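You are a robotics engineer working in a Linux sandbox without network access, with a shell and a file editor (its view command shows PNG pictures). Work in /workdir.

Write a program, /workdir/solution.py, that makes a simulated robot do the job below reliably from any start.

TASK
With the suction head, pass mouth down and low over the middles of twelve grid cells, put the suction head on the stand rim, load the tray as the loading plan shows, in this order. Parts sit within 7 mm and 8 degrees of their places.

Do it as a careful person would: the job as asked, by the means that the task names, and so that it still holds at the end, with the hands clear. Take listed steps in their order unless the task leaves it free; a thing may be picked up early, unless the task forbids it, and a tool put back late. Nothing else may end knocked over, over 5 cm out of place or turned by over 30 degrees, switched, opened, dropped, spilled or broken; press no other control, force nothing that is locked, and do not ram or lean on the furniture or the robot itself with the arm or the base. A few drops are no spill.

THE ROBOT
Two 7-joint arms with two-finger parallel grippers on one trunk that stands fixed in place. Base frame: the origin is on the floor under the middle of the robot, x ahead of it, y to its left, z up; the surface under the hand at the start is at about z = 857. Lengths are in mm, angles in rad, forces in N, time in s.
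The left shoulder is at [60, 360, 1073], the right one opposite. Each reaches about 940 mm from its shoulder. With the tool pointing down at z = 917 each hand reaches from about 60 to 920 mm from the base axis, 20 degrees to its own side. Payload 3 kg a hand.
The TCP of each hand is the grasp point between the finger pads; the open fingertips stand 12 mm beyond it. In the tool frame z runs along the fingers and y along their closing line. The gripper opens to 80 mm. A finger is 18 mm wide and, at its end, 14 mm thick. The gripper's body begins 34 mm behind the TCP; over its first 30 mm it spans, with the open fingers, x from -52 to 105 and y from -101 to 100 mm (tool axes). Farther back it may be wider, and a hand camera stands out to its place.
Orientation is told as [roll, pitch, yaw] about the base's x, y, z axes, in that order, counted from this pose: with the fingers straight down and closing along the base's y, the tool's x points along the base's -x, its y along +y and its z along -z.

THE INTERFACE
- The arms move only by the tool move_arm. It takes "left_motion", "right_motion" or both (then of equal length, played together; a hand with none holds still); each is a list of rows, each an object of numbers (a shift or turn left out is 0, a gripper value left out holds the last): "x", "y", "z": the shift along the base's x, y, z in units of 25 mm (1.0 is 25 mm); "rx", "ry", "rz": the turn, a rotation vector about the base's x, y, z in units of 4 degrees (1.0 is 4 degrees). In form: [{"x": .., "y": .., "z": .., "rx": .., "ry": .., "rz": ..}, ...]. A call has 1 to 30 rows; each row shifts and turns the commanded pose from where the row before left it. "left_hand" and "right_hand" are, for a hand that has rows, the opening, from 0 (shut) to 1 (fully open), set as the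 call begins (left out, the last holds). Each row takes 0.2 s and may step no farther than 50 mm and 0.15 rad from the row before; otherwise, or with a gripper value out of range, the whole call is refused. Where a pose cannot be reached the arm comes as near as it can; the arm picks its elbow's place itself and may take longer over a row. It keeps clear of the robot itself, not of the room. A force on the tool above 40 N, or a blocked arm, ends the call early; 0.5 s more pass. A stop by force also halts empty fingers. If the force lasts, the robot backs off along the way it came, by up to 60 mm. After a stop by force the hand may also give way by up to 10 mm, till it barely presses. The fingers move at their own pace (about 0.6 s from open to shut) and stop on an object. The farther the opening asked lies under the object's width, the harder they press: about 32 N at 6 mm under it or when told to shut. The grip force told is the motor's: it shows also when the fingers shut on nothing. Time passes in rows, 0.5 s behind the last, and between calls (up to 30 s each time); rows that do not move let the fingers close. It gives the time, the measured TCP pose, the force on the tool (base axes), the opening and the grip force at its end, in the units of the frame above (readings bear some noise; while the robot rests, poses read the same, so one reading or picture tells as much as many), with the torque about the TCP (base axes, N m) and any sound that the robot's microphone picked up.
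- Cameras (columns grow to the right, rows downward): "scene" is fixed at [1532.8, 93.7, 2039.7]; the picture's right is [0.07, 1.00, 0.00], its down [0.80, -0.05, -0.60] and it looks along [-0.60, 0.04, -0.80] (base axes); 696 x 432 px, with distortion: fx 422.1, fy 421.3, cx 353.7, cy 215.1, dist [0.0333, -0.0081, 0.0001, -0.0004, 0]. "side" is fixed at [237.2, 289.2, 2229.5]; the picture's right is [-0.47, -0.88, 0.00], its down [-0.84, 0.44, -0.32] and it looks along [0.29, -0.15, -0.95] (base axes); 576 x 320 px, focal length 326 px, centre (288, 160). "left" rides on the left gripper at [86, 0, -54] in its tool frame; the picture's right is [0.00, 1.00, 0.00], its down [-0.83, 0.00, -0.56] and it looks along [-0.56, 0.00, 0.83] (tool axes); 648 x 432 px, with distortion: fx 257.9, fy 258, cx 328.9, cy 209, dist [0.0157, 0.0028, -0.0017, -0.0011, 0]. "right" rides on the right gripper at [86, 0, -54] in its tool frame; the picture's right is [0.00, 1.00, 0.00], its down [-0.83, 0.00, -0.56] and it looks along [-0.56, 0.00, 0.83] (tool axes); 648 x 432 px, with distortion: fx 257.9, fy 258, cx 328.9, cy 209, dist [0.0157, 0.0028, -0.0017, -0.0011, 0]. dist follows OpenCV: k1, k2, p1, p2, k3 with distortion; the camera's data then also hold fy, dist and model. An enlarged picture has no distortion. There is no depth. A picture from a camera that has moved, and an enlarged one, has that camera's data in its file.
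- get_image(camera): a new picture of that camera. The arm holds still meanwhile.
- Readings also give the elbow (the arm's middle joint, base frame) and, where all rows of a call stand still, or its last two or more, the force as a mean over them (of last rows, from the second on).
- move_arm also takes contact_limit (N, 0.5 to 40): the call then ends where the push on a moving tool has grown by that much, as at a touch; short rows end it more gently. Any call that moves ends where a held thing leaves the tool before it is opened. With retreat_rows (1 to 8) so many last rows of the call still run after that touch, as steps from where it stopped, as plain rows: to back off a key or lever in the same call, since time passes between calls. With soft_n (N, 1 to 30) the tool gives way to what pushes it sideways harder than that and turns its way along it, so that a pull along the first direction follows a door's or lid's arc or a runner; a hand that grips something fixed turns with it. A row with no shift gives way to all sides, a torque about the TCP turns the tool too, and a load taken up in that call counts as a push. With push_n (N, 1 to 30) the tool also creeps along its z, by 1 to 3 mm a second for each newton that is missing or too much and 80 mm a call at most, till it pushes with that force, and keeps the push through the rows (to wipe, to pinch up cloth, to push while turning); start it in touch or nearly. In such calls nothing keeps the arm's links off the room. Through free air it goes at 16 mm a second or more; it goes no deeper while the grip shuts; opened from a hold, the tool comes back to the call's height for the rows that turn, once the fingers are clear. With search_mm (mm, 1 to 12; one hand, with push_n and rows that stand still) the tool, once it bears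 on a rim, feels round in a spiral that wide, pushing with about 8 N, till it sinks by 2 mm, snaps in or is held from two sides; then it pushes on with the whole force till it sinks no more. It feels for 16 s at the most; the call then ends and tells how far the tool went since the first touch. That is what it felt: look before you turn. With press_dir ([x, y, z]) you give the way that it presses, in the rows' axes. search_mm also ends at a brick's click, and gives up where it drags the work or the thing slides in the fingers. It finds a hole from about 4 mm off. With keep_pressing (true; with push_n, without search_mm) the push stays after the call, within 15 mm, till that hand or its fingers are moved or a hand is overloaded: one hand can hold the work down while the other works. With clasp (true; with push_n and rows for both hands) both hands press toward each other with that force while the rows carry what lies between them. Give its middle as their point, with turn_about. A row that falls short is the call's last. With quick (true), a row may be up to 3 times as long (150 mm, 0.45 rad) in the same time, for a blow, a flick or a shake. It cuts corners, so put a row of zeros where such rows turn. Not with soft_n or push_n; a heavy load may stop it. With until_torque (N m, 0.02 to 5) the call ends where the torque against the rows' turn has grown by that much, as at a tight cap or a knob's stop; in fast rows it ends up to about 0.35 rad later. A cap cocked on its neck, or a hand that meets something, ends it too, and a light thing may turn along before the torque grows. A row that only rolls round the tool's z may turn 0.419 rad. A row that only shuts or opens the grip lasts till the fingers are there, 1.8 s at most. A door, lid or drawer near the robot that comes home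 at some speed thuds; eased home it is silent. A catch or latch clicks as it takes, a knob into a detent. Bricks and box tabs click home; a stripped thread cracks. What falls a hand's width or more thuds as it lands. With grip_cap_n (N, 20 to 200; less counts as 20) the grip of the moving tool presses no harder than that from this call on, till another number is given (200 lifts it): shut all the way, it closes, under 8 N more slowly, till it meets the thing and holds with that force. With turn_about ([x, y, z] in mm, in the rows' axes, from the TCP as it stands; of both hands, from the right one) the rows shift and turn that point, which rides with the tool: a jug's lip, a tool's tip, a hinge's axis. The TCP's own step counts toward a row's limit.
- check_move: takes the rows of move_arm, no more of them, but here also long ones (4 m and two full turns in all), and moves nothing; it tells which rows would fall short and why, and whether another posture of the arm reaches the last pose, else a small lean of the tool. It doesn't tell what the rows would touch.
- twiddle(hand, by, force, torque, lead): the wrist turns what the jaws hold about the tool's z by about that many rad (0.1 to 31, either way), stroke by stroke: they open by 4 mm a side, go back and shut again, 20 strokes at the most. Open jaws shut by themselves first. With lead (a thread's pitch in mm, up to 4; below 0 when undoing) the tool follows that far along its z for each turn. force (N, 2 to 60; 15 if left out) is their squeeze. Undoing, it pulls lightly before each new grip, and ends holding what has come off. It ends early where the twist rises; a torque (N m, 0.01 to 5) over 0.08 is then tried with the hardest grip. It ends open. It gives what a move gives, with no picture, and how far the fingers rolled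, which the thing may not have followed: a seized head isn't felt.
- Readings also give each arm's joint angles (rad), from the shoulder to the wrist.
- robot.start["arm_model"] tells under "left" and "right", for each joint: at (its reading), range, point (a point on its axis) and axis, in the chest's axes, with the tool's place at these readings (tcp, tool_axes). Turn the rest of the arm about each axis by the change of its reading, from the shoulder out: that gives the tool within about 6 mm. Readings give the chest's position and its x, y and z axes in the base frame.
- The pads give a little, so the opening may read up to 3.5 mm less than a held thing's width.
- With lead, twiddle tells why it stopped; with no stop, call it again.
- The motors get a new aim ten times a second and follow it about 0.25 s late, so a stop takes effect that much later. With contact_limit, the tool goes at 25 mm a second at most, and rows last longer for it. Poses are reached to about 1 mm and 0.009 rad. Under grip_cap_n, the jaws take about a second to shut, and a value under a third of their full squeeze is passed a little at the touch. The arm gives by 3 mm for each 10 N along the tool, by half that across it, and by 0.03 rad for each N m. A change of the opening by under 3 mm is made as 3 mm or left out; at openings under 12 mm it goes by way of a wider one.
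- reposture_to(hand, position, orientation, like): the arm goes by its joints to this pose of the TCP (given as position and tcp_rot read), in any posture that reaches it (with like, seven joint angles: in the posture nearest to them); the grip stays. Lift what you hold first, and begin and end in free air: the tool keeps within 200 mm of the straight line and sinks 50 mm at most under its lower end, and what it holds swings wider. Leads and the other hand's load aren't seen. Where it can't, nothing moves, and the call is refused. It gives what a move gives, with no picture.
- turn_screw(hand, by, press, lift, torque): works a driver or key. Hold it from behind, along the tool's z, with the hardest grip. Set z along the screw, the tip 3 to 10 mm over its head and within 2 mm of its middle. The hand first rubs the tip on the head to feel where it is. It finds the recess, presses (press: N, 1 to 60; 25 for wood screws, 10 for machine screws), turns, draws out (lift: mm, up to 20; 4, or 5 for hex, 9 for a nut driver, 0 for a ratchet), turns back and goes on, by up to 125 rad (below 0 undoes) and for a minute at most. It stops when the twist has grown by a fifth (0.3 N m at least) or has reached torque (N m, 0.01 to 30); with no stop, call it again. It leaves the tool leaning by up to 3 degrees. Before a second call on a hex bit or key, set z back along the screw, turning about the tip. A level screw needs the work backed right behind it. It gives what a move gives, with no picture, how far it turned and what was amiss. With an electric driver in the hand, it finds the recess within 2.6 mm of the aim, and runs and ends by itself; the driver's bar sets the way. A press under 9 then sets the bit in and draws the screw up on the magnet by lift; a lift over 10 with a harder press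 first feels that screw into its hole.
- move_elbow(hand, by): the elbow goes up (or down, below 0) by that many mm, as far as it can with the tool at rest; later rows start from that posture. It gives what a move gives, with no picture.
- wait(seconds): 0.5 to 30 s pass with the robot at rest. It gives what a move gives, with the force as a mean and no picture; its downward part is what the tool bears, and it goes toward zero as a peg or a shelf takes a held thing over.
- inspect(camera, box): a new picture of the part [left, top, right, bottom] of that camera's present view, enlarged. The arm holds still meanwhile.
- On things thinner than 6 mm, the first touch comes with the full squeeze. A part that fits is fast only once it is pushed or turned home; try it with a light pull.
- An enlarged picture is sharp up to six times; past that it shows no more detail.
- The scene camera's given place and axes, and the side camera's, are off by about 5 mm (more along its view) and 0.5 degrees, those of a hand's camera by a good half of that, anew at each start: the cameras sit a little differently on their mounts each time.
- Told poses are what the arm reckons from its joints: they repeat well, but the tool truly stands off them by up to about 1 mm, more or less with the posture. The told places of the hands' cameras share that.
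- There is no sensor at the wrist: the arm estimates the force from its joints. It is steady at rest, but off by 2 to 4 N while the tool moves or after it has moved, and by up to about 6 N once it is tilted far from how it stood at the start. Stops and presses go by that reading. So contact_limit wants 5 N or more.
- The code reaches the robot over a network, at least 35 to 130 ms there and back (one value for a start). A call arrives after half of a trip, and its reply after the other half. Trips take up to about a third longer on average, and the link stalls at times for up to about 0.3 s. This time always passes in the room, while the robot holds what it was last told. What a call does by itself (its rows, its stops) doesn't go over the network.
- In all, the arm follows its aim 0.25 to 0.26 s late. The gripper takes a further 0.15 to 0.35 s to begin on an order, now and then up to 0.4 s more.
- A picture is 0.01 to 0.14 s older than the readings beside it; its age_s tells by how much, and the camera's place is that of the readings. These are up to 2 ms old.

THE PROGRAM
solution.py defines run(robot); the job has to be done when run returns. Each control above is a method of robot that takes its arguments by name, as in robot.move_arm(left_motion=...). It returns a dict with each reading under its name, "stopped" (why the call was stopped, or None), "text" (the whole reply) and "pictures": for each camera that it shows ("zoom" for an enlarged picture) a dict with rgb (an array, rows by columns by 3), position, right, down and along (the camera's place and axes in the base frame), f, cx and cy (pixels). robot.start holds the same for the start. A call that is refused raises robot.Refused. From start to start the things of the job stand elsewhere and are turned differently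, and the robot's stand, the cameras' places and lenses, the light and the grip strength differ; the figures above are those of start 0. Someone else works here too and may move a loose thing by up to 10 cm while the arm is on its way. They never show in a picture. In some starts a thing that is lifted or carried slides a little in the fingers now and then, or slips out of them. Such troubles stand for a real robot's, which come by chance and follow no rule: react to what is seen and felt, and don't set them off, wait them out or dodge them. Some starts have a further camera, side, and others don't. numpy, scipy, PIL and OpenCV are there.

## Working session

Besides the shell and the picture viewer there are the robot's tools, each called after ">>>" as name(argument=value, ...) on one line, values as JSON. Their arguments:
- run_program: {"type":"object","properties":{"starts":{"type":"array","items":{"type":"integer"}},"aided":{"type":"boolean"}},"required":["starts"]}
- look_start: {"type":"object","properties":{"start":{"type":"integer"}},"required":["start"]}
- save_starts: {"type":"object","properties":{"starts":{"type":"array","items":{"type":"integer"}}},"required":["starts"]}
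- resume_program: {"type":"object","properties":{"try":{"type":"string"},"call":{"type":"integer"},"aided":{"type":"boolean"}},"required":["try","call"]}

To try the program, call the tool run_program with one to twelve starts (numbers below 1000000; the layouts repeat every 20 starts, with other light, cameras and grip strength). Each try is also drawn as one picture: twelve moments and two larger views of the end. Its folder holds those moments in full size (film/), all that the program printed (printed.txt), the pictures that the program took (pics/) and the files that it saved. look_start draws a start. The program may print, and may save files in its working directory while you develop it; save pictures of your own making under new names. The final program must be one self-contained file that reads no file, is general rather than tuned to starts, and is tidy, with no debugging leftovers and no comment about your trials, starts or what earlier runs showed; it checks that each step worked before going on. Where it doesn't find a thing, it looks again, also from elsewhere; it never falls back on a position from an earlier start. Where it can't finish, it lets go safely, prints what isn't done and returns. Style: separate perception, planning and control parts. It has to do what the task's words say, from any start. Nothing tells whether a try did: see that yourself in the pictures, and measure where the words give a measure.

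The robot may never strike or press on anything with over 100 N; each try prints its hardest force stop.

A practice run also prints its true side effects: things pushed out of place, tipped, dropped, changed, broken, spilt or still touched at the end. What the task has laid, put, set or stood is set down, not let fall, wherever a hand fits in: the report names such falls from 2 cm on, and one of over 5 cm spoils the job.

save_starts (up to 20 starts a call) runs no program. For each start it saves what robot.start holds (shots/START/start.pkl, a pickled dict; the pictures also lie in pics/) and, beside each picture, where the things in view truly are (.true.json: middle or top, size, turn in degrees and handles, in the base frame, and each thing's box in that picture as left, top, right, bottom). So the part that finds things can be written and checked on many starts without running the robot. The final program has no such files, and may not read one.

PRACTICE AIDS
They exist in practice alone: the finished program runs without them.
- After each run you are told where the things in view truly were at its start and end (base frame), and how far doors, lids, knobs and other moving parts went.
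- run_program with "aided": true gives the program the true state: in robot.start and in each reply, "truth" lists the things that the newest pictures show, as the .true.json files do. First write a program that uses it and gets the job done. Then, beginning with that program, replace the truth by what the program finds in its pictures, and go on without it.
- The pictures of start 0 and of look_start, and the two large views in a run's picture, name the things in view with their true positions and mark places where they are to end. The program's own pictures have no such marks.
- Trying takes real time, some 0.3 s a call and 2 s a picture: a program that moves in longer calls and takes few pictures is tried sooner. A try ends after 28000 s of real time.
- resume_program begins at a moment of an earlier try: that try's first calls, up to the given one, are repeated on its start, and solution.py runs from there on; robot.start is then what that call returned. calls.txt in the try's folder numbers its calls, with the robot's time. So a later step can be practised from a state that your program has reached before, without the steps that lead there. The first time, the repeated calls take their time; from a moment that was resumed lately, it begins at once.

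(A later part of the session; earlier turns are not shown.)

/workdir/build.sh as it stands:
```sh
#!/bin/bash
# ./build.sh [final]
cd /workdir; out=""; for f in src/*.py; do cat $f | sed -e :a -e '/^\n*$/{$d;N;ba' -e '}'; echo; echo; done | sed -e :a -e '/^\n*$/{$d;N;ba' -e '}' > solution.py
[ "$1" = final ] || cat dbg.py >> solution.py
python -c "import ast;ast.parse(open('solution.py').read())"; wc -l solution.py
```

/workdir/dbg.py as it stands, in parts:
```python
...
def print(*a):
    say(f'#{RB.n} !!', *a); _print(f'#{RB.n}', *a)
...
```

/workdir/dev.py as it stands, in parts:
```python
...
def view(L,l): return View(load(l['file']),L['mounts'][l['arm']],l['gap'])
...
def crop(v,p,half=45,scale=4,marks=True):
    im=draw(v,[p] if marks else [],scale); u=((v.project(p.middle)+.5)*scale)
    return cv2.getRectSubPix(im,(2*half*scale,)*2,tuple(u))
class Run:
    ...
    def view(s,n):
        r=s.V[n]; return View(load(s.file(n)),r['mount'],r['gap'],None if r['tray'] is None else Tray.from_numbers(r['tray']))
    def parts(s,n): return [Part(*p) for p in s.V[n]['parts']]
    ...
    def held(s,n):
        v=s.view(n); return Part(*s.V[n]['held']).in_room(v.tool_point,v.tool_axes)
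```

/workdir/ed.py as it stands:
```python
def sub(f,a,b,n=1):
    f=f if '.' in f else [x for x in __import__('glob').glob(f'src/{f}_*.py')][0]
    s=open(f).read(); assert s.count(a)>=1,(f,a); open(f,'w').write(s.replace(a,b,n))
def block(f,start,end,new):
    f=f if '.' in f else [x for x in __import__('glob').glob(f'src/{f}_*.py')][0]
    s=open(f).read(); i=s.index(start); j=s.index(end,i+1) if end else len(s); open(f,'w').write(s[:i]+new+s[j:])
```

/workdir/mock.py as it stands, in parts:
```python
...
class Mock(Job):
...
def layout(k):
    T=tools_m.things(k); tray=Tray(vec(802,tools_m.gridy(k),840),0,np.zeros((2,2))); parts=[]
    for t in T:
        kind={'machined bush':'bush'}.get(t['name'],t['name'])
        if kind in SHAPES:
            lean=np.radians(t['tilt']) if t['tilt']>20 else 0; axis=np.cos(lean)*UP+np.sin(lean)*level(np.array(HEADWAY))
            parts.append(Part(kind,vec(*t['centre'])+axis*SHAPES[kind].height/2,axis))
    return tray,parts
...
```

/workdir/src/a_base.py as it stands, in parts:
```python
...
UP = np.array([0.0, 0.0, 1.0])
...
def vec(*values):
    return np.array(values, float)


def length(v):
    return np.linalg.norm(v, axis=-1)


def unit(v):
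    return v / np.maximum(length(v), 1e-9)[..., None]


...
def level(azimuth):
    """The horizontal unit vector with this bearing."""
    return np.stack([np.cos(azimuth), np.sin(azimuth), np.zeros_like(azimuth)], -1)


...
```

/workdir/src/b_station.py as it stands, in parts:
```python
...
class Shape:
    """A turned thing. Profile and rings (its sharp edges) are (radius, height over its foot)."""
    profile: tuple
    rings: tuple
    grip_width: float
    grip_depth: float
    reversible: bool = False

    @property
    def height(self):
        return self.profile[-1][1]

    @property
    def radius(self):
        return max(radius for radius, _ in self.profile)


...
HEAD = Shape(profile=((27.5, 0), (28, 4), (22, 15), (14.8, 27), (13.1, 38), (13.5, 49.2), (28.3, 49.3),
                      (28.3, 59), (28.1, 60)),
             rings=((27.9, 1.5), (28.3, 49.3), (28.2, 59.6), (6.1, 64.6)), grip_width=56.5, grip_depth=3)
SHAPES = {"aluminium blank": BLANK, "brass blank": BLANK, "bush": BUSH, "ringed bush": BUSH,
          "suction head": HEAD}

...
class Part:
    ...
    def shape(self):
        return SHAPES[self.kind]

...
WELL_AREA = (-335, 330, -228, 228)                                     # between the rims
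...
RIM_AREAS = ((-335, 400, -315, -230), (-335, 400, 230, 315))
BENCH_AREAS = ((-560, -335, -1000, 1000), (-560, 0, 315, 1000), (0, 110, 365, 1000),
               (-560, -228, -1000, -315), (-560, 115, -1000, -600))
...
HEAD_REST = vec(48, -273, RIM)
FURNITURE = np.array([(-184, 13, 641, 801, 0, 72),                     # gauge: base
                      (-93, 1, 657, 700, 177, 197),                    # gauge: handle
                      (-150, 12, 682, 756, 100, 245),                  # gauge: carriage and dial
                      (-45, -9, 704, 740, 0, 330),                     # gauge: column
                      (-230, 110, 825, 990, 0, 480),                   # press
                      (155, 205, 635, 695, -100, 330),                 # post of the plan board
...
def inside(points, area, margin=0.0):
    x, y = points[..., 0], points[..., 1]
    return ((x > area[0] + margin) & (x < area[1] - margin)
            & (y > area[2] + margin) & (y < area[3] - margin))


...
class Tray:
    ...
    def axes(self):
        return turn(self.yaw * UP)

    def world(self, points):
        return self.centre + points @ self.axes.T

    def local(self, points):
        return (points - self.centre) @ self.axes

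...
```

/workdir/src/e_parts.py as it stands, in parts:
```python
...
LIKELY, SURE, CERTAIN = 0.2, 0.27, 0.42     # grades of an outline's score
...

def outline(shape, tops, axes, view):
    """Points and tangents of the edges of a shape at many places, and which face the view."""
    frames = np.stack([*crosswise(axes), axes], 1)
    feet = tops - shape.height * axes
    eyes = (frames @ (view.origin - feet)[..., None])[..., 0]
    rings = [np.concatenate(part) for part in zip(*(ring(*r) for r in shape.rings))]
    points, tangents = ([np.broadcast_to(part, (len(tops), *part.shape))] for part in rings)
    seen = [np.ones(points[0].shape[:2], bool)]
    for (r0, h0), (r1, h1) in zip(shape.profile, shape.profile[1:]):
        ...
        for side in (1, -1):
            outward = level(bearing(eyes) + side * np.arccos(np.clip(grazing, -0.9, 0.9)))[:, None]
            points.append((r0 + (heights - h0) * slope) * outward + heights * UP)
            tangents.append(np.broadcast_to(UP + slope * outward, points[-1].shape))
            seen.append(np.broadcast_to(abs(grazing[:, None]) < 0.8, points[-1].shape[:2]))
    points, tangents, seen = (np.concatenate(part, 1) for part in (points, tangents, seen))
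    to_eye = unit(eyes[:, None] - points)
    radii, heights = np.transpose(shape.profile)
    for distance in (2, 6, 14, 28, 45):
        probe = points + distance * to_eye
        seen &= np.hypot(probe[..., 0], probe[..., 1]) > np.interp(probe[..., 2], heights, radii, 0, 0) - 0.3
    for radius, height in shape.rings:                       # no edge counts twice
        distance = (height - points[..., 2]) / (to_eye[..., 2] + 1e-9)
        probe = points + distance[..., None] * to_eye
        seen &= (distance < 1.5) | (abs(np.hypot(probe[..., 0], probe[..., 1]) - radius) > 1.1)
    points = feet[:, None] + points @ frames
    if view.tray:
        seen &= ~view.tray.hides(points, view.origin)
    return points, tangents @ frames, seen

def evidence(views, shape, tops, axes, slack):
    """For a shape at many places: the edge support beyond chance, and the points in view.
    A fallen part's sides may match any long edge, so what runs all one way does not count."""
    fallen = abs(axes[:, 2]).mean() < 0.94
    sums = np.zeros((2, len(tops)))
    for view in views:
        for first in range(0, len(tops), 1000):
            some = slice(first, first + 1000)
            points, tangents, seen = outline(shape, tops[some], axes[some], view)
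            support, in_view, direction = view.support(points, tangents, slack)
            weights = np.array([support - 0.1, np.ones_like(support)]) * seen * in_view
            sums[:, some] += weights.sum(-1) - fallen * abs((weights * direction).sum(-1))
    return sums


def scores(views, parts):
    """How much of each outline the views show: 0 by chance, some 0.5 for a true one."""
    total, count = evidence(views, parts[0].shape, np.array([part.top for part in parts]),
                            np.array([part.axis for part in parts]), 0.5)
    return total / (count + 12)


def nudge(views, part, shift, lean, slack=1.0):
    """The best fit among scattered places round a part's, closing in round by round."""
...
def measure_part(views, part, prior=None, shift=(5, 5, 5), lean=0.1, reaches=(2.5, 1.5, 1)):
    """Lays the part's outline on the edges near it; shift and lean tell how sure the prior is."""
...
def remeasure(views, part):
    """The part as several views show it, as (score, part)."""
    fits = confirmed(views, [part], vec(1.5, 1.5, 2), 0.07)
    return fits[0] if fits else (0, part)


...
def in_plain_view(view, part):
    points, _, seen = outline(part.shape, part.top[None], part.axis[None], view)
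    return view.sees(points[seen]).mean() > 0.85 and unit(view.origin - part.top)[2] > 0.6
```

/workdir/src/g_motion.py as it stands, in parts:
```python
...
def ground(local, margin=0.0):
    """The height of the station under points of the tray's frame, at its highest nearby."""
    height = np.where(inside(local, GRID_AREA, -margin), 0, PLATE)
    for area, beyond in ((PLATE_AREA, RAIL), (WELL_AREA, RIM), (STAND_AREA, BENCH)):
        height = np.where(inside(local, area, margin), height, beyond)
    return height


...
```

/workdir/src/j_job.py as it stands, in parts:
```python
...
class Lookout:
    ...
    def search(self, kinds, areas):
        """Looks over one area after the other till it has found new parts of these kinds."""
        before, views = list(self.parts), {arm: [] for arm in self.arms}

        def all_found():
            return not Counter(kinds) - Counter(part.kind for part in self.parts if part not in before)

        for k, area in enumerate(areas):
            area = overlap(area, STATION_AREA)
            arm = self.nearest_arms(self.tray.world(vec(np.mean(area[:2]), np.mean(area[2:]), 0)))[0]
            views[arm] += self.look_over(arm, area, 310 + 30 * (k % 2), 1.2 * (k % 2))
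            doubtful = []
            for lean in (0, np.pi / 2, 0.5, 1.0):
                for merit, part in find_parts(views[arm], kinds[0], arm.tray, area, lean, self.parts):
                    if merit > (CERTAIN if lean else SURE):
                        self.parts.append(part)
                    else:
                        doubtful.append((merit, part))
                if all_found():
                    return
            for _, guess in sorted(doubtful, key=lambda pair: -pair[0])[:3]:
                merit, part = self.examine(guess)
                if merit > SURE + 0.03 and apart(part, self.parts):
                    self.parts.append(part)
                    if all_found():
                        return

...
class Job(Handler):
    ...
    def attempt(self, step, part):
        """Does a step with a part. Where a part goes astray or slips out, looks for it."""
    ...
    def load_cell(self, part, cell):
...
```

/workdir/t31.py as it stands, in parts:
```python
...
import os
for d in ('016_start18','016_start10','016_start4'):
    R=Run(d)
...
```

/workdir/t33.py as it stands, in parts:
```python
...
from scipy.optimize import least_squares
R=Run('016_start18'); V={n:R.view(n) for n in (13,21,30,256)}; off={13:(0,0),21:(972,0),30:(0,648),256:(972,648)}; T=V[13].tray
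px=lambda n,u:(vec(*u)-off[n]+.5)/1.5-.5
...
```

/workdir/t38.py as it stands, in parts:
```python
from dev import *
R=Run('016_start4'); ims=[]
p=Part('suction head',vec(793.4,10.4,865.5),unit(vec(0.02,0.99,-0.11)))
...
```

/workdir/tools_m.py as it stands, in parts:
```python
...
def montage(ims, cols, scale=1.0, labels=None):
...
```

View /workdir/v/a.png

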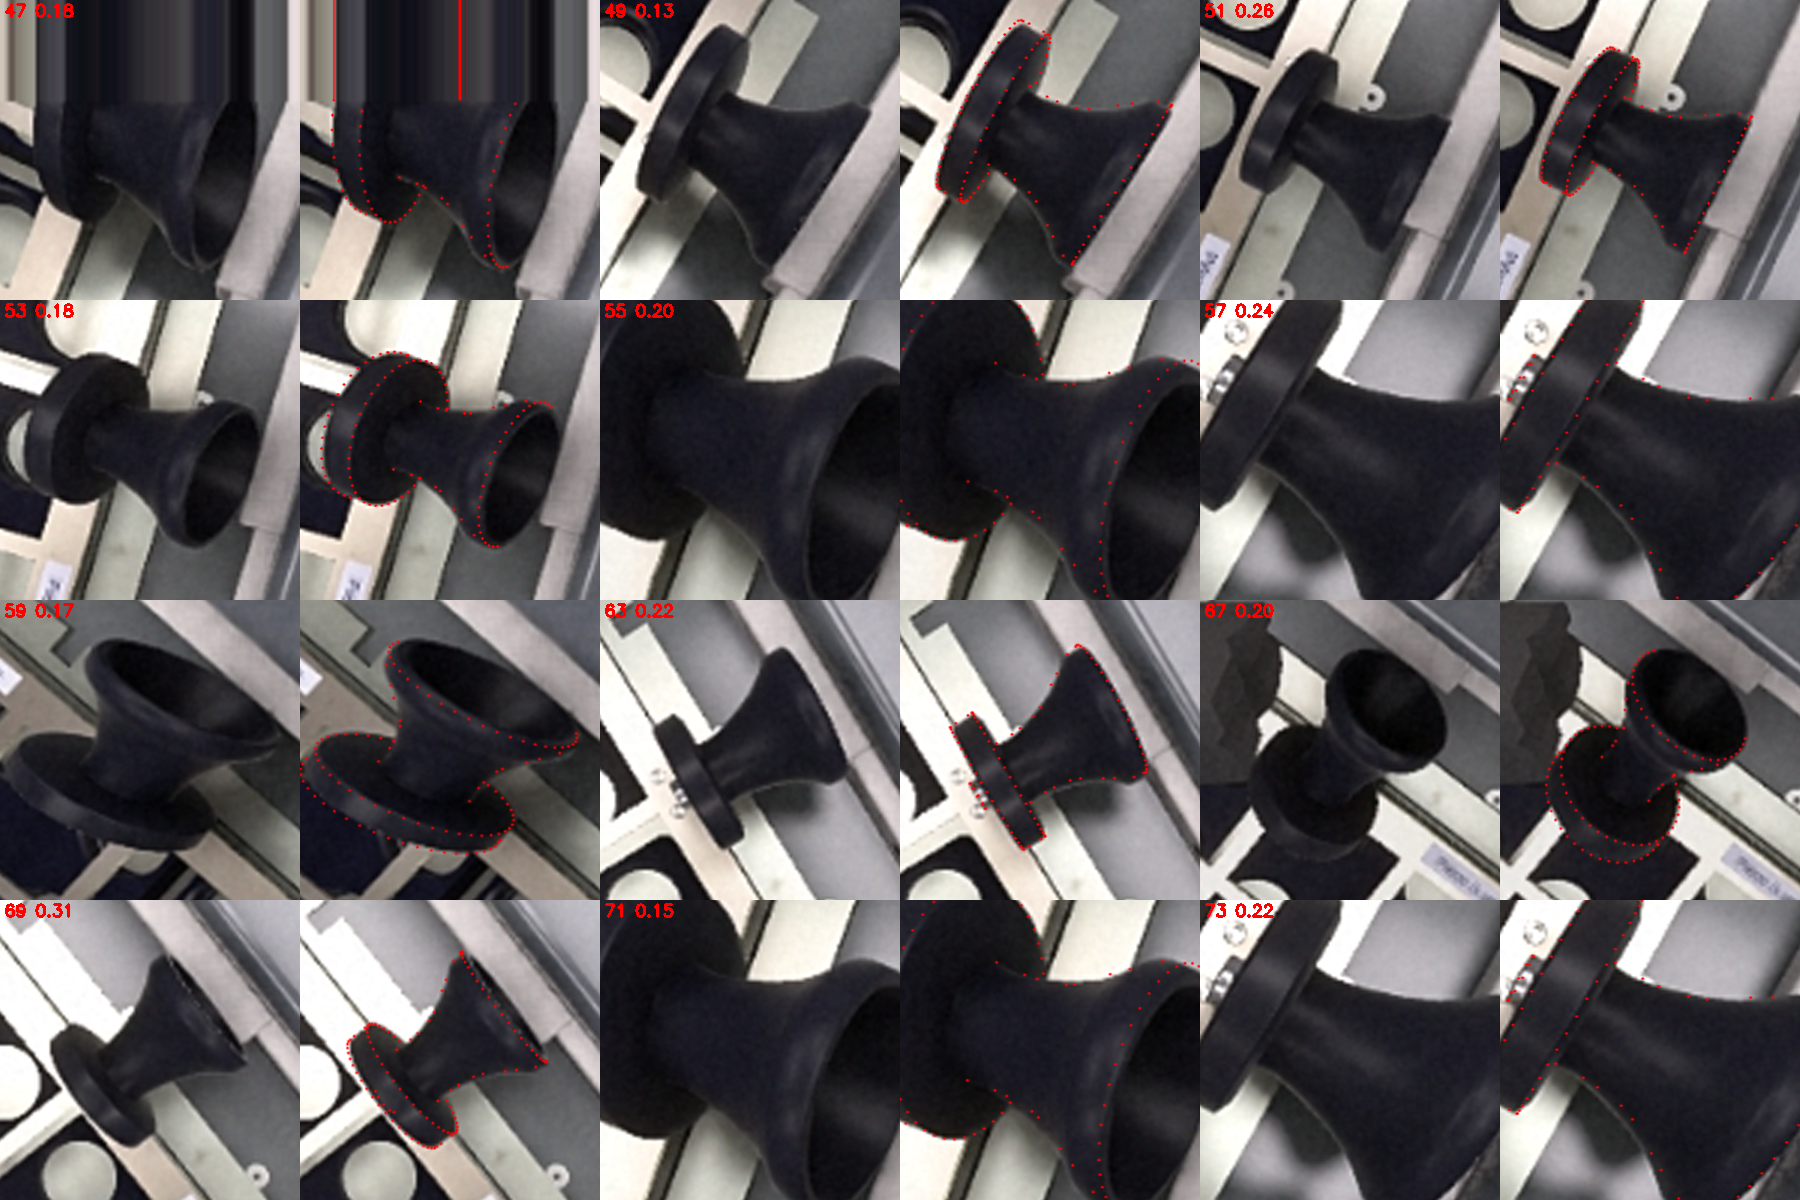

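```bash
cd /workdir && python - <<'E'
from ed import *
sub('e','''    for distance in (2, 6, 14, 28, 45):
        probe = points + distance * to_eye
        seen &= np.hypot(probe[..., 0], probe[..., 1]) > np.interp(probe[..., 2], heights, radii, 0, 0) - 0.3
''','''    only_silhouette = shape.black and any_fallen(axes)
    for distance in (2, 6, 14, 28, 45) + (-6, -14, -28, -45) * only_silhouette:
        probe = points + distance * to_eye
        seen &= np.hypot(probe[..., 0], probe[..., 1]) > np.interp(probe[..., 2], heights, radii, 0, 0) - 0.3
''')
sub('e','''def outline(shape''','''def any_fallen(axes):
    return bool(abs(axes[:, 2]).mean() < 0.94)


def outline(shape''')
sub('e','''    fallen = abs(axes[:, 2]).mean() < 0.94
''','''    fallen = any_fallen(axes)
''')
sub('b','''    reversible: bool = False
''','''    reversible: bool = False
    black: bool = False
''')
sub('b','''grip_width=56.5, grip_depth=3)''','''
             grip_width=56.5, grip_depth=3, black=True)''')
E
sed -i 's/(6.1, 64.6)), $/(6.1, 64.6)),/' src/b_station.py; grep -n -A4 "^HEAD = " src/b_station.py
cat > t39.py <<'E'
from dev import *
R=Run('016_start4')
p=Part('suction head',vec(793.4,10.4,865.5),unit(vec(0.02,0.99,-0.11)))
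ns=[47,49,51,53,55,57,59,63,67,69,71,73]; V=[R.view(n) for n in ns]
H=SHAPES['suction head']
def test(name,**k):
    SHAPES['suction head']=replace(H,**k); q=measure_part(V,nudge(V,p,vec(1,1,1),0.03),shift=(3,3,3))
    print(name,q.top,np.round(q.axis*100),f'{scores(V,[q])[0]:.2f}',[round(remeasure(V[a:b],p)[0],2) for a,b in ((0,4),(4,6),(10,12),(6,10))]); return q
test('old',black=False); test('sil')
for r0,h0 in ((27.5,0.3),(27.2,0.6),(27.7,1.0)):
  for prof in (((26.5,0),(27.7,2),(27.3,5),(21.5,15),(14.8,27),(13.1,38),(13.5,49.2)),((26.5,0),(27.7,2),(26.5,6),(20.3,15),(16.5,22),(14.2,29),(13.1,38),(13.5,49.2)),((26.5,0),(27.7,2),(26.8,6),(21.5,14),(17.3,21),(14.6,29),(13.3,38),(13.5,49.2))):
    q=test(f'{r0} {prof[3]}',profile=prof+H.profile[-3:],rings=((r0,h0),)+H.rings[1:])
cv2.imwrite('v/a.png',montage([crop(v,q,70,3) for v in V[1:9]],4))
E
python t39.py
```

```text
38:HEAD = Shape(profile=((27.5, 0), (28, 4), (22, 15), (14.8, 27), (13.1, 38), (13.5, 49.2), (28.3, 49.3),
39-                      (28.3, 59), (28.1, 60)),
40-             rings=((27.9, 1.5), (28.3, 49.3), (28.2, 59.6), (6.1, 64.6)),
41-             grip_width=56.5, grip_depth=3, black=True)
42-SHAPES = {"aluminium blank": BLANK, "brass blank": BLANK, "bush": BUSH, "ringed bush": BUSH,
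old [793.3  10.  865.7] [  4. 100.  -9.] 0.33 [np.float64(0.32), np.float64(0.34), np.float64(0.35), np.float64(0.3)]
sil [793.3   9.9 865.4] [  4.  99. -10.] 0.34 [np.float64(0.36), np.float64(0.32), np.float64(0.33), np.float64(0.27)]
27.5 (21.5, 15) [793.4  10.3 864.3] [  4.  99. -12.] 0.39 [np.float64(0.38), np.float64(0.36), np.float64(0.32), np.float64(0.38)]
27.5 (20.3, 15) [793.5  10.3 864.4] [  4.  99. -13.] 0.37 [np.float64(0.37), np.float64(0.35), np.float64(0.31), np.float64(0.36)]
27.5 (21.5, 14) [793.4  10.3 864.4] [  4.  99. -12.] 0.38 [np.float64(0.38), np.float64(0.36), np.float64(0.33), np.float64(0.38)]
27.2 (21.5, 15) [793.4  10.  864.5] [  4.  99. -14.] 0.39 [np.float64(0.38), np.float64(0.36), np.float64(0.35), np.float64(0.37)]
27.2 (20.3, 15) [793.4  10.  864.5] [  4.  99. -14.] 0.37 [np.float64(0.37), np.float64(0.35), np.float64(0.31), np.float64(0.36)]
27.2 (21.5, 14) [793.4  10.  864.5] [  4.  99. -14.] 0.39 [np.float64(0.38), np.float64(0.36), np.float64(0.33), np.float64(0.38)]
27.7 (21.5, 15) [793.4  10.1 864.8] [  4.  99. -12.] 0.35 [np.float64(0.36), np.float64(0.32), np.float64(0.32), np.float64(0.33)]
27.7 (20.3, 15) [793.4  10.2 864.7] [  4.  99. -13.] 0.33 [np.float64(0.35), np.float64(0.31), np.float64(0.29), np.float64(0.31)]
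27.7 (21.5, 14) [793.4  10.1 864.8] [  4.  99. -12.] 0.35 [np.float64(0.36), np.float64(0.32), np.float64(0.25), np.float64(0.33)]
```

View /workdir/v/a.png

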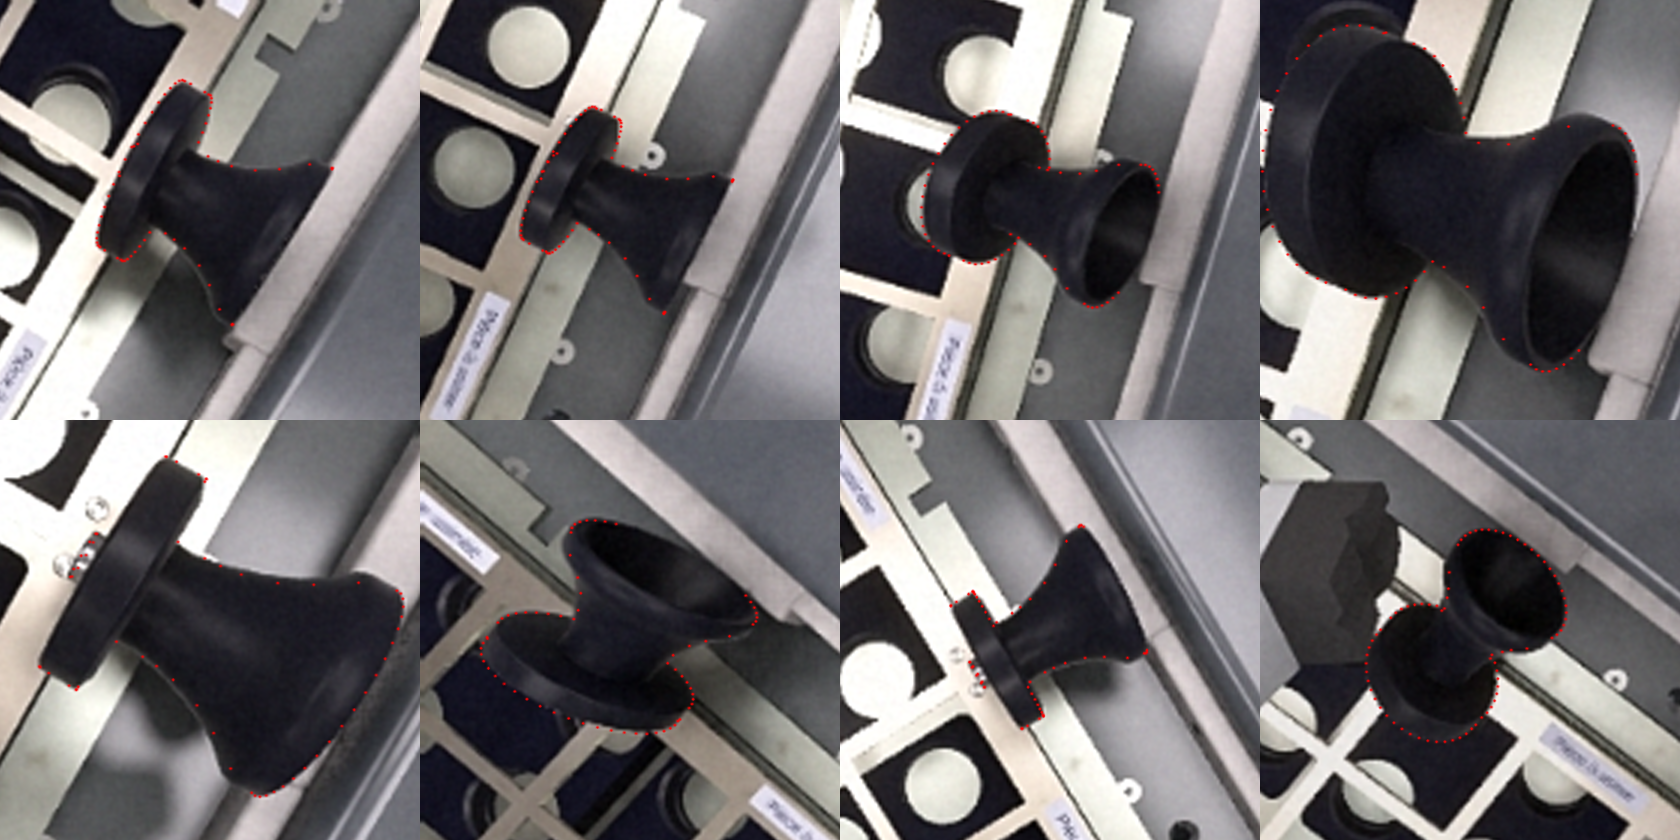

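```bash
cd /workdir && cat > t40.py <<'E'
from dev import *
H=SHAPES['suction head']
N=replace(H,profile=((26.5,0),(27.7,2),(27.3,5),(21.5,15),(14.8,27),(13.1,38),(13.5,49.2))+H.profile[-3:],rings=((27.5,0.6),)+H.rings[1:])
for d in ('016_start10','016_start18','016_start4'):
    R=Run(d); out={0:[],1:[]}
    for n,r in R.V.items():
        T=r['truth']; T=[t for t in (T['things'] if isinstance(T,dict) else T or []) if t['name']=='suction head']
        ps=[p for p in R.parts(n) if p.kind=='suction head']
        if not T or not ps or n>130: continue
        v=R.view(n); p=R.held(n) if r['held'] else ps[0]
        if length(p.middle-T[0]['centre'])>6 or not in_plain_view(v,p) and not r['held']: continue
        for k,S in enumerate((H,N)):
            SHAPES['suction head']=S; q=measure_part([v],p,p,(2,2,0.3),0.012); out[k].append([n,bool(r['held']),p.lean>0.3,scores([v],[q])[0]*100,length((q.middle-T[0]['centre'])[:2])])
    A,B=np.array(out[0]),np.array(out[1]); print(d); print(np.c_[A,B[:,3:]].T.round(1)[:,:24])
E
python t40.py
```

```text
016_start10
[[ 59.   61.   64.   81.   83.   86.   89.   91.   93.   95.   97.   99.  101.  103.  105.  107.  109.  111.  113.  115.  117.  123. ]
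 [  0.    0.    1.    0.    0.    1.    1.    1.    1.    1.    1.    1.    1.    1.    1.    1.    1.    1.    1.    1.    1.    0. ]
 [  0.    0.    0.    0.    0.    0.    0.    0.    0.    0.    0.    0.    0.    0.    0.    0.    0.    0.    0.    0.    0.    0. ]
 [ 43.9  69.8  63.6  44.2  67.6  64.2  43.9  50.9  56.6  59.2  57.9  55.2  37.4  38.1  38.4  40.5  54.7  59.6  41.5  36.8  51.8  49.4]
 [  1.3   1.4   1.1   1.    0.9   0.9   1.1   1.7   1.5   1.1   0.9   0.9   1.3   1.3   0.7   1.2   0.6   0.9   1.3   0.5   1.3   1.2]
 [ 66.4  69.8  63.6  67.1  67.6  64.2  43.9  50.9  60.3  65.4  65.3  62.4  43.4  43.3  43.5  45.8  62.9  68.1  48.   43.2  59.7  52.9]
 [  1.3   1.4   1.1   1.    0.9   0.9   1.1   1.7   1.5   1.1   0.9   0.9   1.3   1.3   0.7   1.2   0.6   0.9   1.3   0.6   1.3   1. ]]
016_start18
[[ 60.   62.   65.   68.   70.   72.   74.   76.   78.   80.   82.   84.   86.   88.   90.   92.   94.   96.   98.  100.  102.  104.  106.  108. ]
 [  0.    0.    1.    1.    1.    1.    1.    1.    1.    1.    1.    1.    1.    1.    1.    1.    1.    1.    1.    1.    1.    1.    1.    1. ]
 [  0.    0.    0.    0.    0.    0.    0.    0.    0.    0.    0.    0.    0.    0.    0.    0.    0.    0.    0.    0.    0.    0.    0.    0. ]
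 [ 55.9  63.6  63.2  55.8  62.   64.9  66.8  59.7  56.   53.1  51.7  52.8  46.3  57.3  64.2  64.9  57.8  49.3  56.2  57.1  50.6  59.5  65.8  63.3]
 [  0.8   0.6   1.1   1.    1.3   1.3   1.1   1.    1.1   1.3   0.6   0.9   1.    1.1   0.8   0.8   0.6   1.5   1.2   0.9   1.1   1.3   0.4   0.4]
 [ 58.4  62.4  63.   54.2  60.6  65.   67.7  59.8  55.   51.7  49.2  51.3  45.1  57.6  64.5  64.6  57.5  47.4  56.   56.5  48.8  59.7  65.2  62.5]
 [  0.7   0.5   1.1   1.1   1.5   1.4   1.2   1.2   1.2   1.5   0.7   1.    1.2   1.2   0.8   0.9   0.6   1.6   1.2   1.1   1.2   1.3   0.3   0.4]]
016_start4
[[ 77.   82.   88.   93.   99.  104.  110.  115.  121.  126. ]
 [  0.    1.    0.    1.    0.    1.    0.    1.    0.    1. ]
 [  1.    1.    1.    1.    1.    1.    1.    1.    1.    1. ]
 [ 54.7  44.7  56.9  40.   53.8  41.9  55.8  39.   53.   43.6]
 [  1.9   1.3   1.4   1.2   1.3   1.3   1.    0.5   1.4   0.7]
 [ 53.7  54.3  54.6  51.2  53.6  52.5  53.8  49.7  53.5  51.9]
 [  1.8   1.3   1.3   1.2   1.3   1.3   0.9   0.5   1.4   0.7]]
```

```bash
cd /workdir && python - <<'E'
from ed import *
block('b','HEAD = Shape','SHAPES =','''HEAD = Shape(profile=((26.5, 0), (27.7, 2), (27.3, 5), (21.5, 15), (14.8, 27), (13.1, 38), (13.5, 49.2),
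                      (28.3, 49.3), (28.3, 59), (28.1, 60)),
             rings=((27.5, 0.6), (28.3, 49.3), (28.2, 59.6), (6.1, 64.6)),
             grip_width=56.5, grip_depth=3, black=True)
''')
sub('j','if merit > SURE + 0.03 and apart','if merit > SURE + 0.03 - 0.015 * k and apart')
E
cat > mock2.py <<'E'
from mock import *
import mock
def single(tray,parts,part):
    m=Mock(tray,parts); mock.print=lambda *a:m.notes.append('['+str(a[0])[:22]+']'); fails=0
    if part.shape is HEAD:
        for _ in range(5):
            if not m.head_rests: m.attempt(m.sweep_and_rest,part)
        ok=m.head_rests
    else:
        cell={'bush':(3,3),'brass blank':(0,1)}.get(part.kind,(0,3))
        for _ in range(5):
            if not m.loaded: m.attempt(lambda p:m.load_cell(p,cell),part)
        ok=bool(m.loaded)
    return ok,' '.join(m.notes)[:200]
if __name__=='__main__':
  mode=sys.argv[1]; rng=np.random.default_rng(int(sys.argv[2]))
  for i in range(int(sys.argv[3])):
    k=int(rng.integers(20)); tray,parts=layout(k); t0=time.time()
    head=[p for p in parts if p.shape is HEAD][0]
    if mode=='head':
        part=head; a=rng.uniform(0,6.28); xy=vec(rng.uniform(-260,120),rng.uniform(-290,120))
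        if i==0: k=4; tray,parts=layout(4); part=[p for p in parts if p.shape is HEAD][0]; part.top,part.axis=vec(793.4,10.3,864.4),unit(vec(.04,.99,-.12)); xy=vec(-9,-170); a=1.55
        else: part.axis=level(np.array(a)); part.top=tray.world(np.r_[xy,ground(xy,15)+28.3])+30*part.axis
    else:
        head.top,head.axis=tray.world(HEAD_REST+60*UP),UP
        part=[p for p in parts if p.shape is not HEAD][rng.integers(11)]; a=0
        while True:
            xy=tray.local(part.top)[:2]+rng.uniform(-100,100,2)
            if mode=='lie' and i%2: xy=vec(rng.uniform(-330,110),rng.uniform(-320,330))
            if any(inside(xy,A,18) for A in BENCH_AREAS+RIM_AREAS+((WELL_AREA,) if mode=='lie' else ())) and not any(inside(xy,b,-35 if mode=='lie' else -20) and b[4]<10 for b in FURNITURE) and all(length(tray.local(p.top)[:2]-xy)>(55 if mode=='lie' else 45) for p in parts if p is not part): break
        if mode=='move': part.top=tray.world(np.r_[xy,ground(xy)+part.shape.height])
        else: a=rng.uniform(0,6.28); part.axis=level(np.array(a)); part.top=tray.world(np.r_[xy,ground(xy,12)+17.5])+30*part.axis
        if rng.random()<0.5 and mode=='lie': parts=[p for p in parts if p is part or rng.random()<.5]
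    ok,notes=single(tray,parts,part); print('ok  ' if ok else 'FAIL',k,part.kind[:3],xy.round(),round(a,1),notes,f'{time.time()-t0:.0f}s',flush=True)
E
timeout 550 python mock2.py head 1 25 > m1.txt 2>&1 & cd /workdir; timeout 550 python mock2.py move 2 70 > m2.txt 2>&1; wait; cat m1.txt; grep -c ok m2.txt; grep -E "FAIL|\[no|rror" m2.txt
```

```text
ok   4 suc [  -9. -170.] 1.6 Lsu1.19/4 Lsu0.90/3 14s
ok   10 suc [-99.  49.] 2.0 Lsu0.97/5 3s
ok   5 suc [-250.   19.] 3.5 Rsu-0.87/21 7s
ok   8 suc [-135.   33.] 3.4 Rsu0.97/3 5s
ok   2 suc [-209. -125.] 2.8 Rsu-0.77/7 8s
ok   6 suc [-160.   18.] 1.3 Lsu1.02/8 6s
ok   1 suc [113. 104.] 3.0 Lsu1.02/12 4s
ok   5 suc [ -54. -176.] 4.6 Rsu-0.87/23 4s
ok   14 suc [ -64. -242.] 6.1 Rsu1.12/26 4s
ok   3 suc [ 35. -39.] 3.9 Rsu1.02/3 4s
ok   15 suc [ -59. -102.] 0.2 Rsu1.52/5 Rsu0.50/0 12s
ok   18 suc [-16.  60.] 0.4 Rsu1.52/5 Rsu0.50/0 11s
ok   4 suc [ 59. -81.] 1.6 Lsu1.02/10 2s
ok   11 suc [  26. -229.] 3.2 Rsu1.02/4 2s
ok   10 suc [  39. -211.] 4.3 Rsu-0.72/31 4s
ok   16 suc [-187. -257.] 5.0 Rsu-0.62/6 3s
FAIL 4 suc [ 73. -97.] 5.4 [no hand gets a good gr] [no hand gets a good gr] [no hand gets a good gr] [no hand gets a good gr] [no hand gets a good gr] 4s
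ok   17 suc [-257.  -25.] 1.7 Lsu1.02/7 5s
ok   5 suc [-153. -202.] 5.2 Rsu-0.67/7 3s
ok   14 suc [ 46. 105.] 4.0 Lsu1.02/7 5s
ok   17 suc [  80. -117.] 3.0 Rsu1.02/5 4s
ok   3 suc [-251.  -14.] 3.7 Rsu-0.87/15 9s
FAIL 9 suc [ 76. -19.] 5.2 [no hand gets a good gr] [no hand gets a good gr] [no hand gets a good gr] [no hand gets a good gr] [no hand gets a good gr] 4s
ok   18 suc [  32. -203.] 1.5 Rsu0.97/7 2s
FAIL 17 suc [  54. -223.] 0.4 [no hand gets a good gr] [no hand gets a good gr] [no hand gets a good gr] [no hand gets a good gr] [no hand gets a good gr] 6s
67
FAIL 19 alu [ 50. 658.] 0 [no hand gets a good gr] [no hand gets a good gr] [no hand gets a good gr] [no hand gets a good gr] [no hand gets a good gr] 31s
FAIL 10 bra [ 82. 601.] 0 [no hand gets a good gr] [no hand gets a good gr] [no hand gets a good gr] [no hand gets a good gr] [no hand gets a good gr] 32s
FAIL 18 alu [ 80. 749.] 0 [no hand gets a good gr] [no hand gets a good gr] [no hand gets a good gr] [no hand gets a good gr] [no hand gets a good gr] 30s
```

```bash
cd /workdir && ./build.sh && (timeout 1500 python mock2.py lie 3 70 > m2.txt 2>&1 &)
```

```text
1969 solution.py
```

>>> run_program(starts=[4,18,9,16], aided=true)

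```text
start 4: the program ran to its end; ended at 875 s after 360 calls; force stops 0; side effects: none; picture: runs/018_start4/film.png
truly, at the start (base frame, mm): suction head middle [793.0, -19.0, 870.0], turned 171.0 degrees; steel cell grid middle [802.0, 151.0, 817.0], turned -90.0 degrees; stand rim top [850.0, -122.0, 860.0], turned -90.0 degrees; aluminium blank middle [471.0, 625.0, 903.0], turned 101.0 degrees; aluminium blank middle [814.0, 681.0, 900.0], turned 53.0 degrees; aluminium blank middle [717.0, 480.0, 900.0], turned -121.0 degrees; aluminium blank middle [837.0, 578.0, 900.0], turned -128.0 degrees; aluminium blank middle [462.0, 503.0, 903.0], turned -162.0 degrees; aluminium blank middle [670.0, 707.0, 900.0], turned -99.0 degrees; brass blank middle [586.0, 490.0, 900.0], turned 151.0 degrees; brass blank middle [787.0, 493.0, 900.0], turned 90.0 degrees; machined bush middle [348.0, -479.0, 899.0], turned -46.0 degrees; machined bush middle [563.0, -497.0, 902.0], turned -96.0 degrees; machined bush middle [444.0, -516.0, 899.0], turned -132.0 degrees; square cover plate middle [522.0, -235.0, 871.0], turned -89.0 degrees; vent button middle [795.0, 13.0, 866.0], slid to -0.0 (shut 0.0, open 3.0)
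truly, at the end (base frame, mm): suction head middle [830.0, -124.0, 890.0], turned 102.0 degrees; steel cell grid middle [802.0, 151.0, 817.0], turned -90.0 degrees; stand rim top [850.0, -122.0, 860.0], turned -90.0 degrees; aluminium blank middle [704.0, 119.0, 825.0], turned 53.0 degrees; aluminium blank middle [636.0, 53.0, 825.0], turned -32.0 degrees; aluminium blank middle [771.0, 53.0, 825.0], turned -155.0 degrees; aluminium blank middle [772.0, 119.0, 825.0], turned -105.0 degrees; aluminium blank middle [703.0, 54.0, 825.0], turned 55.0 degrees; aluminium blank middle [636.0, 119.0, 825.0], turned -169.0 degrees; brass blank middle [637.0, 181.0, 825.0], turned -177.0 degrees; brass blank middle [704.0, 182.0, 825.0], turned 128.0 degrees; machined bush middle [831.0, 119.0, 824.0], turned 7.0 degrees; machined bush middle [898.0, 54.0, 824.0], turned -75.0 degrees; machined bush middle [830.0, 55.0, 824.0], turned 62.0 degrees; square cover plate middle [484.0, 624.0, 871.0], turned -89.0 degrees; square cover plate middle [466.0, 512.0, 871.0], turned -59.0 degrees
truly, parts that move: vent button slides from 0 (shut) to 3 (open) mm: -0 at the start, -0 to -0 on the way, -0 at the end; gauge carriage slides from 0 (shut) to 85 (open) mm: 0 at the start, 0 to 0 on the way, 0 at the end; gauge power key slides from 0 (shut) to 2 (open) mm: -0 at the start, -0 to -0 on the way, -0 at the end; abrasive disc turns from 0 (shut) to 360 (open) degrees: 0 at the start, 0 to 0 on the way, 0 at the end; sliding carrier plate slides from 0 (shut) to 240 (open) mm: 0 at the start, 0 to 0 on the way, 0 at the end; gauge plunger slides from 0 (shut) to 25 (open) mm: -0 at the start, -0 to -0 on the way, -0 at the end
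#154 the bush is not where it was
#360 done

start 18: the program ran to its end; ended at 965 s after 403 calls; force stops 0; side effects: none; picture: runs/018_start18/film.png
truly, at the start (base frame, mm): suction head middle [693.0, -468.0, 890.0], turned 178.0 degrees; steel cell grid middle [802.0, -198.0, 817.0], turned -90.0 degrees; stand rim top [850.0, -472.0, 860.0], turned -90.0 degrees; aluminium blank middle [542.0, 215.0, 902.0], turned -51.0 degrees; aluminium blank middle [798.0, 245.0, 900.0], turned 115.0 degrees; aluminium blank middle [862.0, 453.0, 900.0], turned 58.0 degrees; aluminium blank middle [861.0, 372.0, 900.0], turned 129.0 degrees; aluminium blank middle [806.0, 161.0, 900.0], turned 178.0 degrees; aluminium blank middle [747.0, 362.0, 900.0], turned -148.0 degrees; brass blank middle [890.0, 240.0, 900.0], turned -125.0 degrees; brass blank middle [537.0, 382.0, 900.0], turned 126.0 degrees; machined bush middle [533.0, -923.0, 902.0], turned -90.0 degrees; machined bush middle [500.0, -806.0, 899.0], turned -110.0 degrees; machined bush middle [418.0, -878.0, 899.0], turned 54.0 degrees; gauge power key middle [674.0, 520.0, 1021.0], slid to -0.0 (shut 0.0, open 2.0); marker pen middle [530.0, 600.0, 879.0], turned -98.0 degrees
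truly, at the end (base frame, mm): suction head middle [850.0, -473.0, 890.0], turned 180.0 degrees; steel cell grid middle [802.0, -198.0, 817.0], turned -90.0 degrees; stand rim top [850.0, -472.0, 860.0], turned -90.0 degrees; aluminium blank middle [704.0, -231.0, 825.0], turned -169.0 degrees; aluminium blank middle [704.0, -296.0, 825.0], turned -45.0 degrees; aluminium blank middle [772.0, -231.0, 825.0], turned -40.0 degrees; aluminium blank middle [636.0, -231.0, 825.0], turned 16.0 degrees; aluminium blank middle [771.0, -295.0, 825.0], turned 113.0 degrees; aluminium blank middle [636.0, -297.0, 825.0], turned 121.0 degrees; brass blank middle [703.0, -169.0, 825.0], turned 170.0 degrees; brass blank middle [638.0, -168.0, 825.0], turned 99.0 degrees; machined bush middle [833.0, -296.0, 824.0], turned -37.0 degrees; machined bush middle [900.0, -296.0, 824.0], turned -59.0 degrees; machined bush middle [834.0, -231.0, 824.0], turned 119.0 degrees; press lever middle [714.0, 686.0, 1143.0], turned to -0.0 degrees (shut 0.0, open 70.0); marker pen middle [530.0, 600.0, 879.0], turned -98.0 degrees
truly, parts that move: gauge power key slides from 0 (shut) to 2 (open) mm: -0 at the start, -0 to -0 on the way, -0 at the end; vent button slides from 0 (shut) to 3 (open) mm: -0 at the start, -0 to -0 on the way, -0 at the end; sliding carrier plate slides from 0 (shut) to 240 (open) mm: 0 at the start, 0 to 0 on the way, 0 at the end; gauge carriage slides from 0 (shut) to 85 (open) mm: 0 at the start, 0 to 0 on the way, 0 at the end; gauge plunger slides from 0 (shut) to 25 (open) mm: -0 at the start, -0 to -0 on the way, -0 at the end; press lever turns from 0 (shut) to 70 (open) degrees: -0 at the start, -0 to -0 on the way, -0 at the end; parts scale tare button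 slides from 0 (shut) to 2 (open) mm: -0 at the start, -0 to -0 on the way, -0 at the end; abrasive disc turns from 0 (shut) to 360 (open) degrees: 0 at the start, 0 to 0 on the way, 0 at the end
#195 the aluminium blank slipped out
#327 the brass blank slipped out
#403 done

start 9: the program ran to its end; ended at 842 s after 354 calls; force stops 0; side effects: none; picture: runs/018_start9/film.png
truly, at the start (base frame, mm): suction head middle [735.0, -169.0, 890.0], turned -132.0 degrees; steel cell grid middle [802.0, 101.0, 817.0], turned -90.0 degrees; stand rim top [850.0, -172.0, 860.0], turned -90.0 degrees; aluminium blank middle [839.0, 504.0, 900.0], turned -4.0 degrees; aluminium blank middle [718.0, 443.0, 900.0], turned -88.0 degrees; aluminium blank middle [537.0, 437.0, 902.0], turned 17.0 degrees; aluminium blank middle [880.0, 607.0, 900.0], turned 98.0 degrees; aluminium blank middle [817.0, 618.0, 900.0], turned 167.0 degrees; aluminium blank middle [563.0, 683.0, 900.0], turned -121.0 degrees; brass blank middle [671.0, 651.0, 900.0], turned 139.0 degrees; brass blank middle [800.0, 723.0, 900.0], turned -39.0 degrees; machined bush middle [551.0, -640.0, 902.0], turned -97.0 degrees; machined bush middle [429.0, -602.0, 899.0], turned 179.0 degrees; machined bush middle [466.0, -509.0, 899.0], turned 16.0 degrees; vent button middle [735.0, -169.0, 922.0], slid to -0.0 (shut 0.0, open 3.0); square cover plate middle [515.0, 485.0, 871.0], turned -88.0 degrees
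truly, at the end (base frame, mm): suction head middle [851.0, -174.0, 890.0], turned -135.0 degrees; steel cell grid middle [802.0, 101.0, 817.0], turned -90.0 degrees; stand rim top [850.0, -172.0, 860.0], turned -90.0 degrees; aluminium blank middle [704.0, 68.0, 825.0], turned -35.0 degrees; aluminium blank middle [772.0, 4.0, 825.0], turned -122.0 degrees; aluminium blank middle [772.0, 68.0, 825.0], turned -112.0 degrees; aluminium blank middle [636.0, 68.0, 825.0], turned 117.0 degrees; aluminium blank middle [636.0, 4.0, 825.0], turned 111.0 degrees; aluminium blank middle [703.0, 4.0, 825.0], turned 160.0 degrees; brass blank middle [704.0, 131.0, 825.0], turned 157.0 degrees; brass blank middle [637.0, 132.0, 825.0], turned -57.0 degrees; machined bush middle [833.0, 3.0, 824.0], turned -41.0 degrees; machined bush middle [833.0, 69.0, 824.0], turned -33.0 degrees; machined bush middle [900.0, 4.0, 824.0], turned 140.0 degrees; square cover plate middle [517.0, 585.0, 871.0], turned -93.0 degrees; red-ringed short bush middle [618.0, -648.0, 902.0], turned -97.0 degrees
truly, parts that move: vent button slides from 0 (shut) to 3 (open) mm: -0 at the start, -0 to -0 on the way, -0 at the end; sliding carrier plate slides from 0 (shut) to 240 (open) mm: 0 at the start, 0 to 0 on the way, 0 at the end; gauge carriage slides from 0 (shut) to 85 (open) mm: 0 at the start, 0 to 0 on the way, 0 at the end; gauge power key slides from 0 (shut) to 2 (open) mm: -0 at the start, -0 to -0 on the way, -0 at the end; abrasive disc turns from 0 (shut) to 360 (open) degrees: 0 at the start, 0 to 0 on the way, 0 at the end; gauge plunger slides from 0 (shut) to 25 (open) mm: -0 at the start, -0 to -0 on the way, -0 at the end
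#200 the aluminium blank slipped out
#292 the brass blank slipped out
#354 done

start 16: the program ran to its end; ended at 841 s after 358 calls; force stops 0; side effects: none; picture: runs/018_start16/film.png
truly, at the start (base frame, mm): suction head middle [785.0, -229.0, 890.0], turned 5.0 degrees; steel cell grid middle [802.0, 51.0, 817.0], turned -90.0 degrees; stand rim top [850.0, -222.0, 860.0], turned -90.0 degrees; aluminium blank middle [730.0, 390.0, 900.0], turned -31.0 degrees; aluminium blank middle [556.0, 644.0, 900.0], turned 61.0 degrees; aluminium blank middle [495.0, 516.0, 903.0], turned 165.0 degrees; aluminium blank middle [731.0, 594.0, 900.0], turned -91.0 degrees; aluminium blank middle [816.0, 566.0, 900.0], turned 13.0 degrees; aluminium blank middle [637.0, 604.0, 900.0], turned 119.0 degrees; brass blank middle [833.0, 645.0, 900.0], turned 153.0 degrees; brass blank middle [741.0, 666.0, 900.0], turned 121.0 degrees; machined bush middle [368.0, -636.0, 899.0], turned -103.0 degrees; machined bush middle [500.0, -551.0, 899.0], turned -96.0 degrees; machined bush middle [448.0, -613.0, 899.0], turned 75.0 degrees; vent button middle [785.0, -229.0, 922.0], slid to -0.0 (shut 0.0, open 3.0); square cover plate middle [522.0, -335.0, 871.0], turned -89.0 degrees
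truly, at the end (base frame, mm): suction head middle [850.0, -223.0, 890.0], turned 4.0 degrees; steel cell grid middle [802.0, 51.0, 817.0], turned -90.0 degrees; stand rim top [850.0, -222.0, 860.0], turned -90.0 degrees; aluminium blank middle [771.0, 18.0, 825.0], turned -57.0 degrees; aluminium blank middle [772.0, -46.0, 825.0], turned -10.0 degrees; aluminium blank middle [704.0, -47.0, 825.0], turned 38.0 degrees; aluminium blank middle [637.0, -47.0, 825.0], turned -162.0 degrees; aluminium blank middle [704.0, 19.0, 825.0], turned -54.0 degrees; aluminium blank middle [636.0, 18.0, 825.0], turned 48.0 degrees; brass blank middle [704.0, 84.0, 825.0], turned 45.0 degrees; brass blank middle [638.0, 82.0, 825.0], turned 95.0 degrees; machined bush middle [833.0, 19.0, 824.0], turned 63.0 degrees; machined bush middle [899.0, -46.0, 824.0], turned 19.0 degrees; machined bush middle [834.0, -46.0, 824.0], turned -156.0 degrees; square cover plate middle [505.0, 543.0, 871.0], turned -102.0 degrees; gauge power key middle [675.0, 770.0, 1021.0], slid to -0.0 (shut 0.0, open 2.0)
truly, parts that move: vent button slides from 0 (shut) to 3 (open) mm: -0 at the start, -0 to -0 on the way, -0 at the end; sliding carrier plate slides from 0 (shut) to 240 (open) mm: 0 at the start, 0 to 0 on the way, 0 at the end; gauge carriage slides from 0 (shut) to 85 (open) mm: 0 at the start, 0 to 0 on the way, 0 at the end; gauge power key slides from 0 (shut) to 2 (open) mm: -0 at the start, -0 to -0 on the way, -0 at the end; abrasive disc turns from 0 (shut) to 360 (open) degrees: 0 at the start, 0 to 0 on the way, 0 at the end; gauge plunger slides from 0 (shut) to 25 (open) mm: -0 at the start, -0 to -0 on the way, -0 at the end
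#173 the aluminium blank is not where it was
#299 no clear way for the brass blank
#358 done
```

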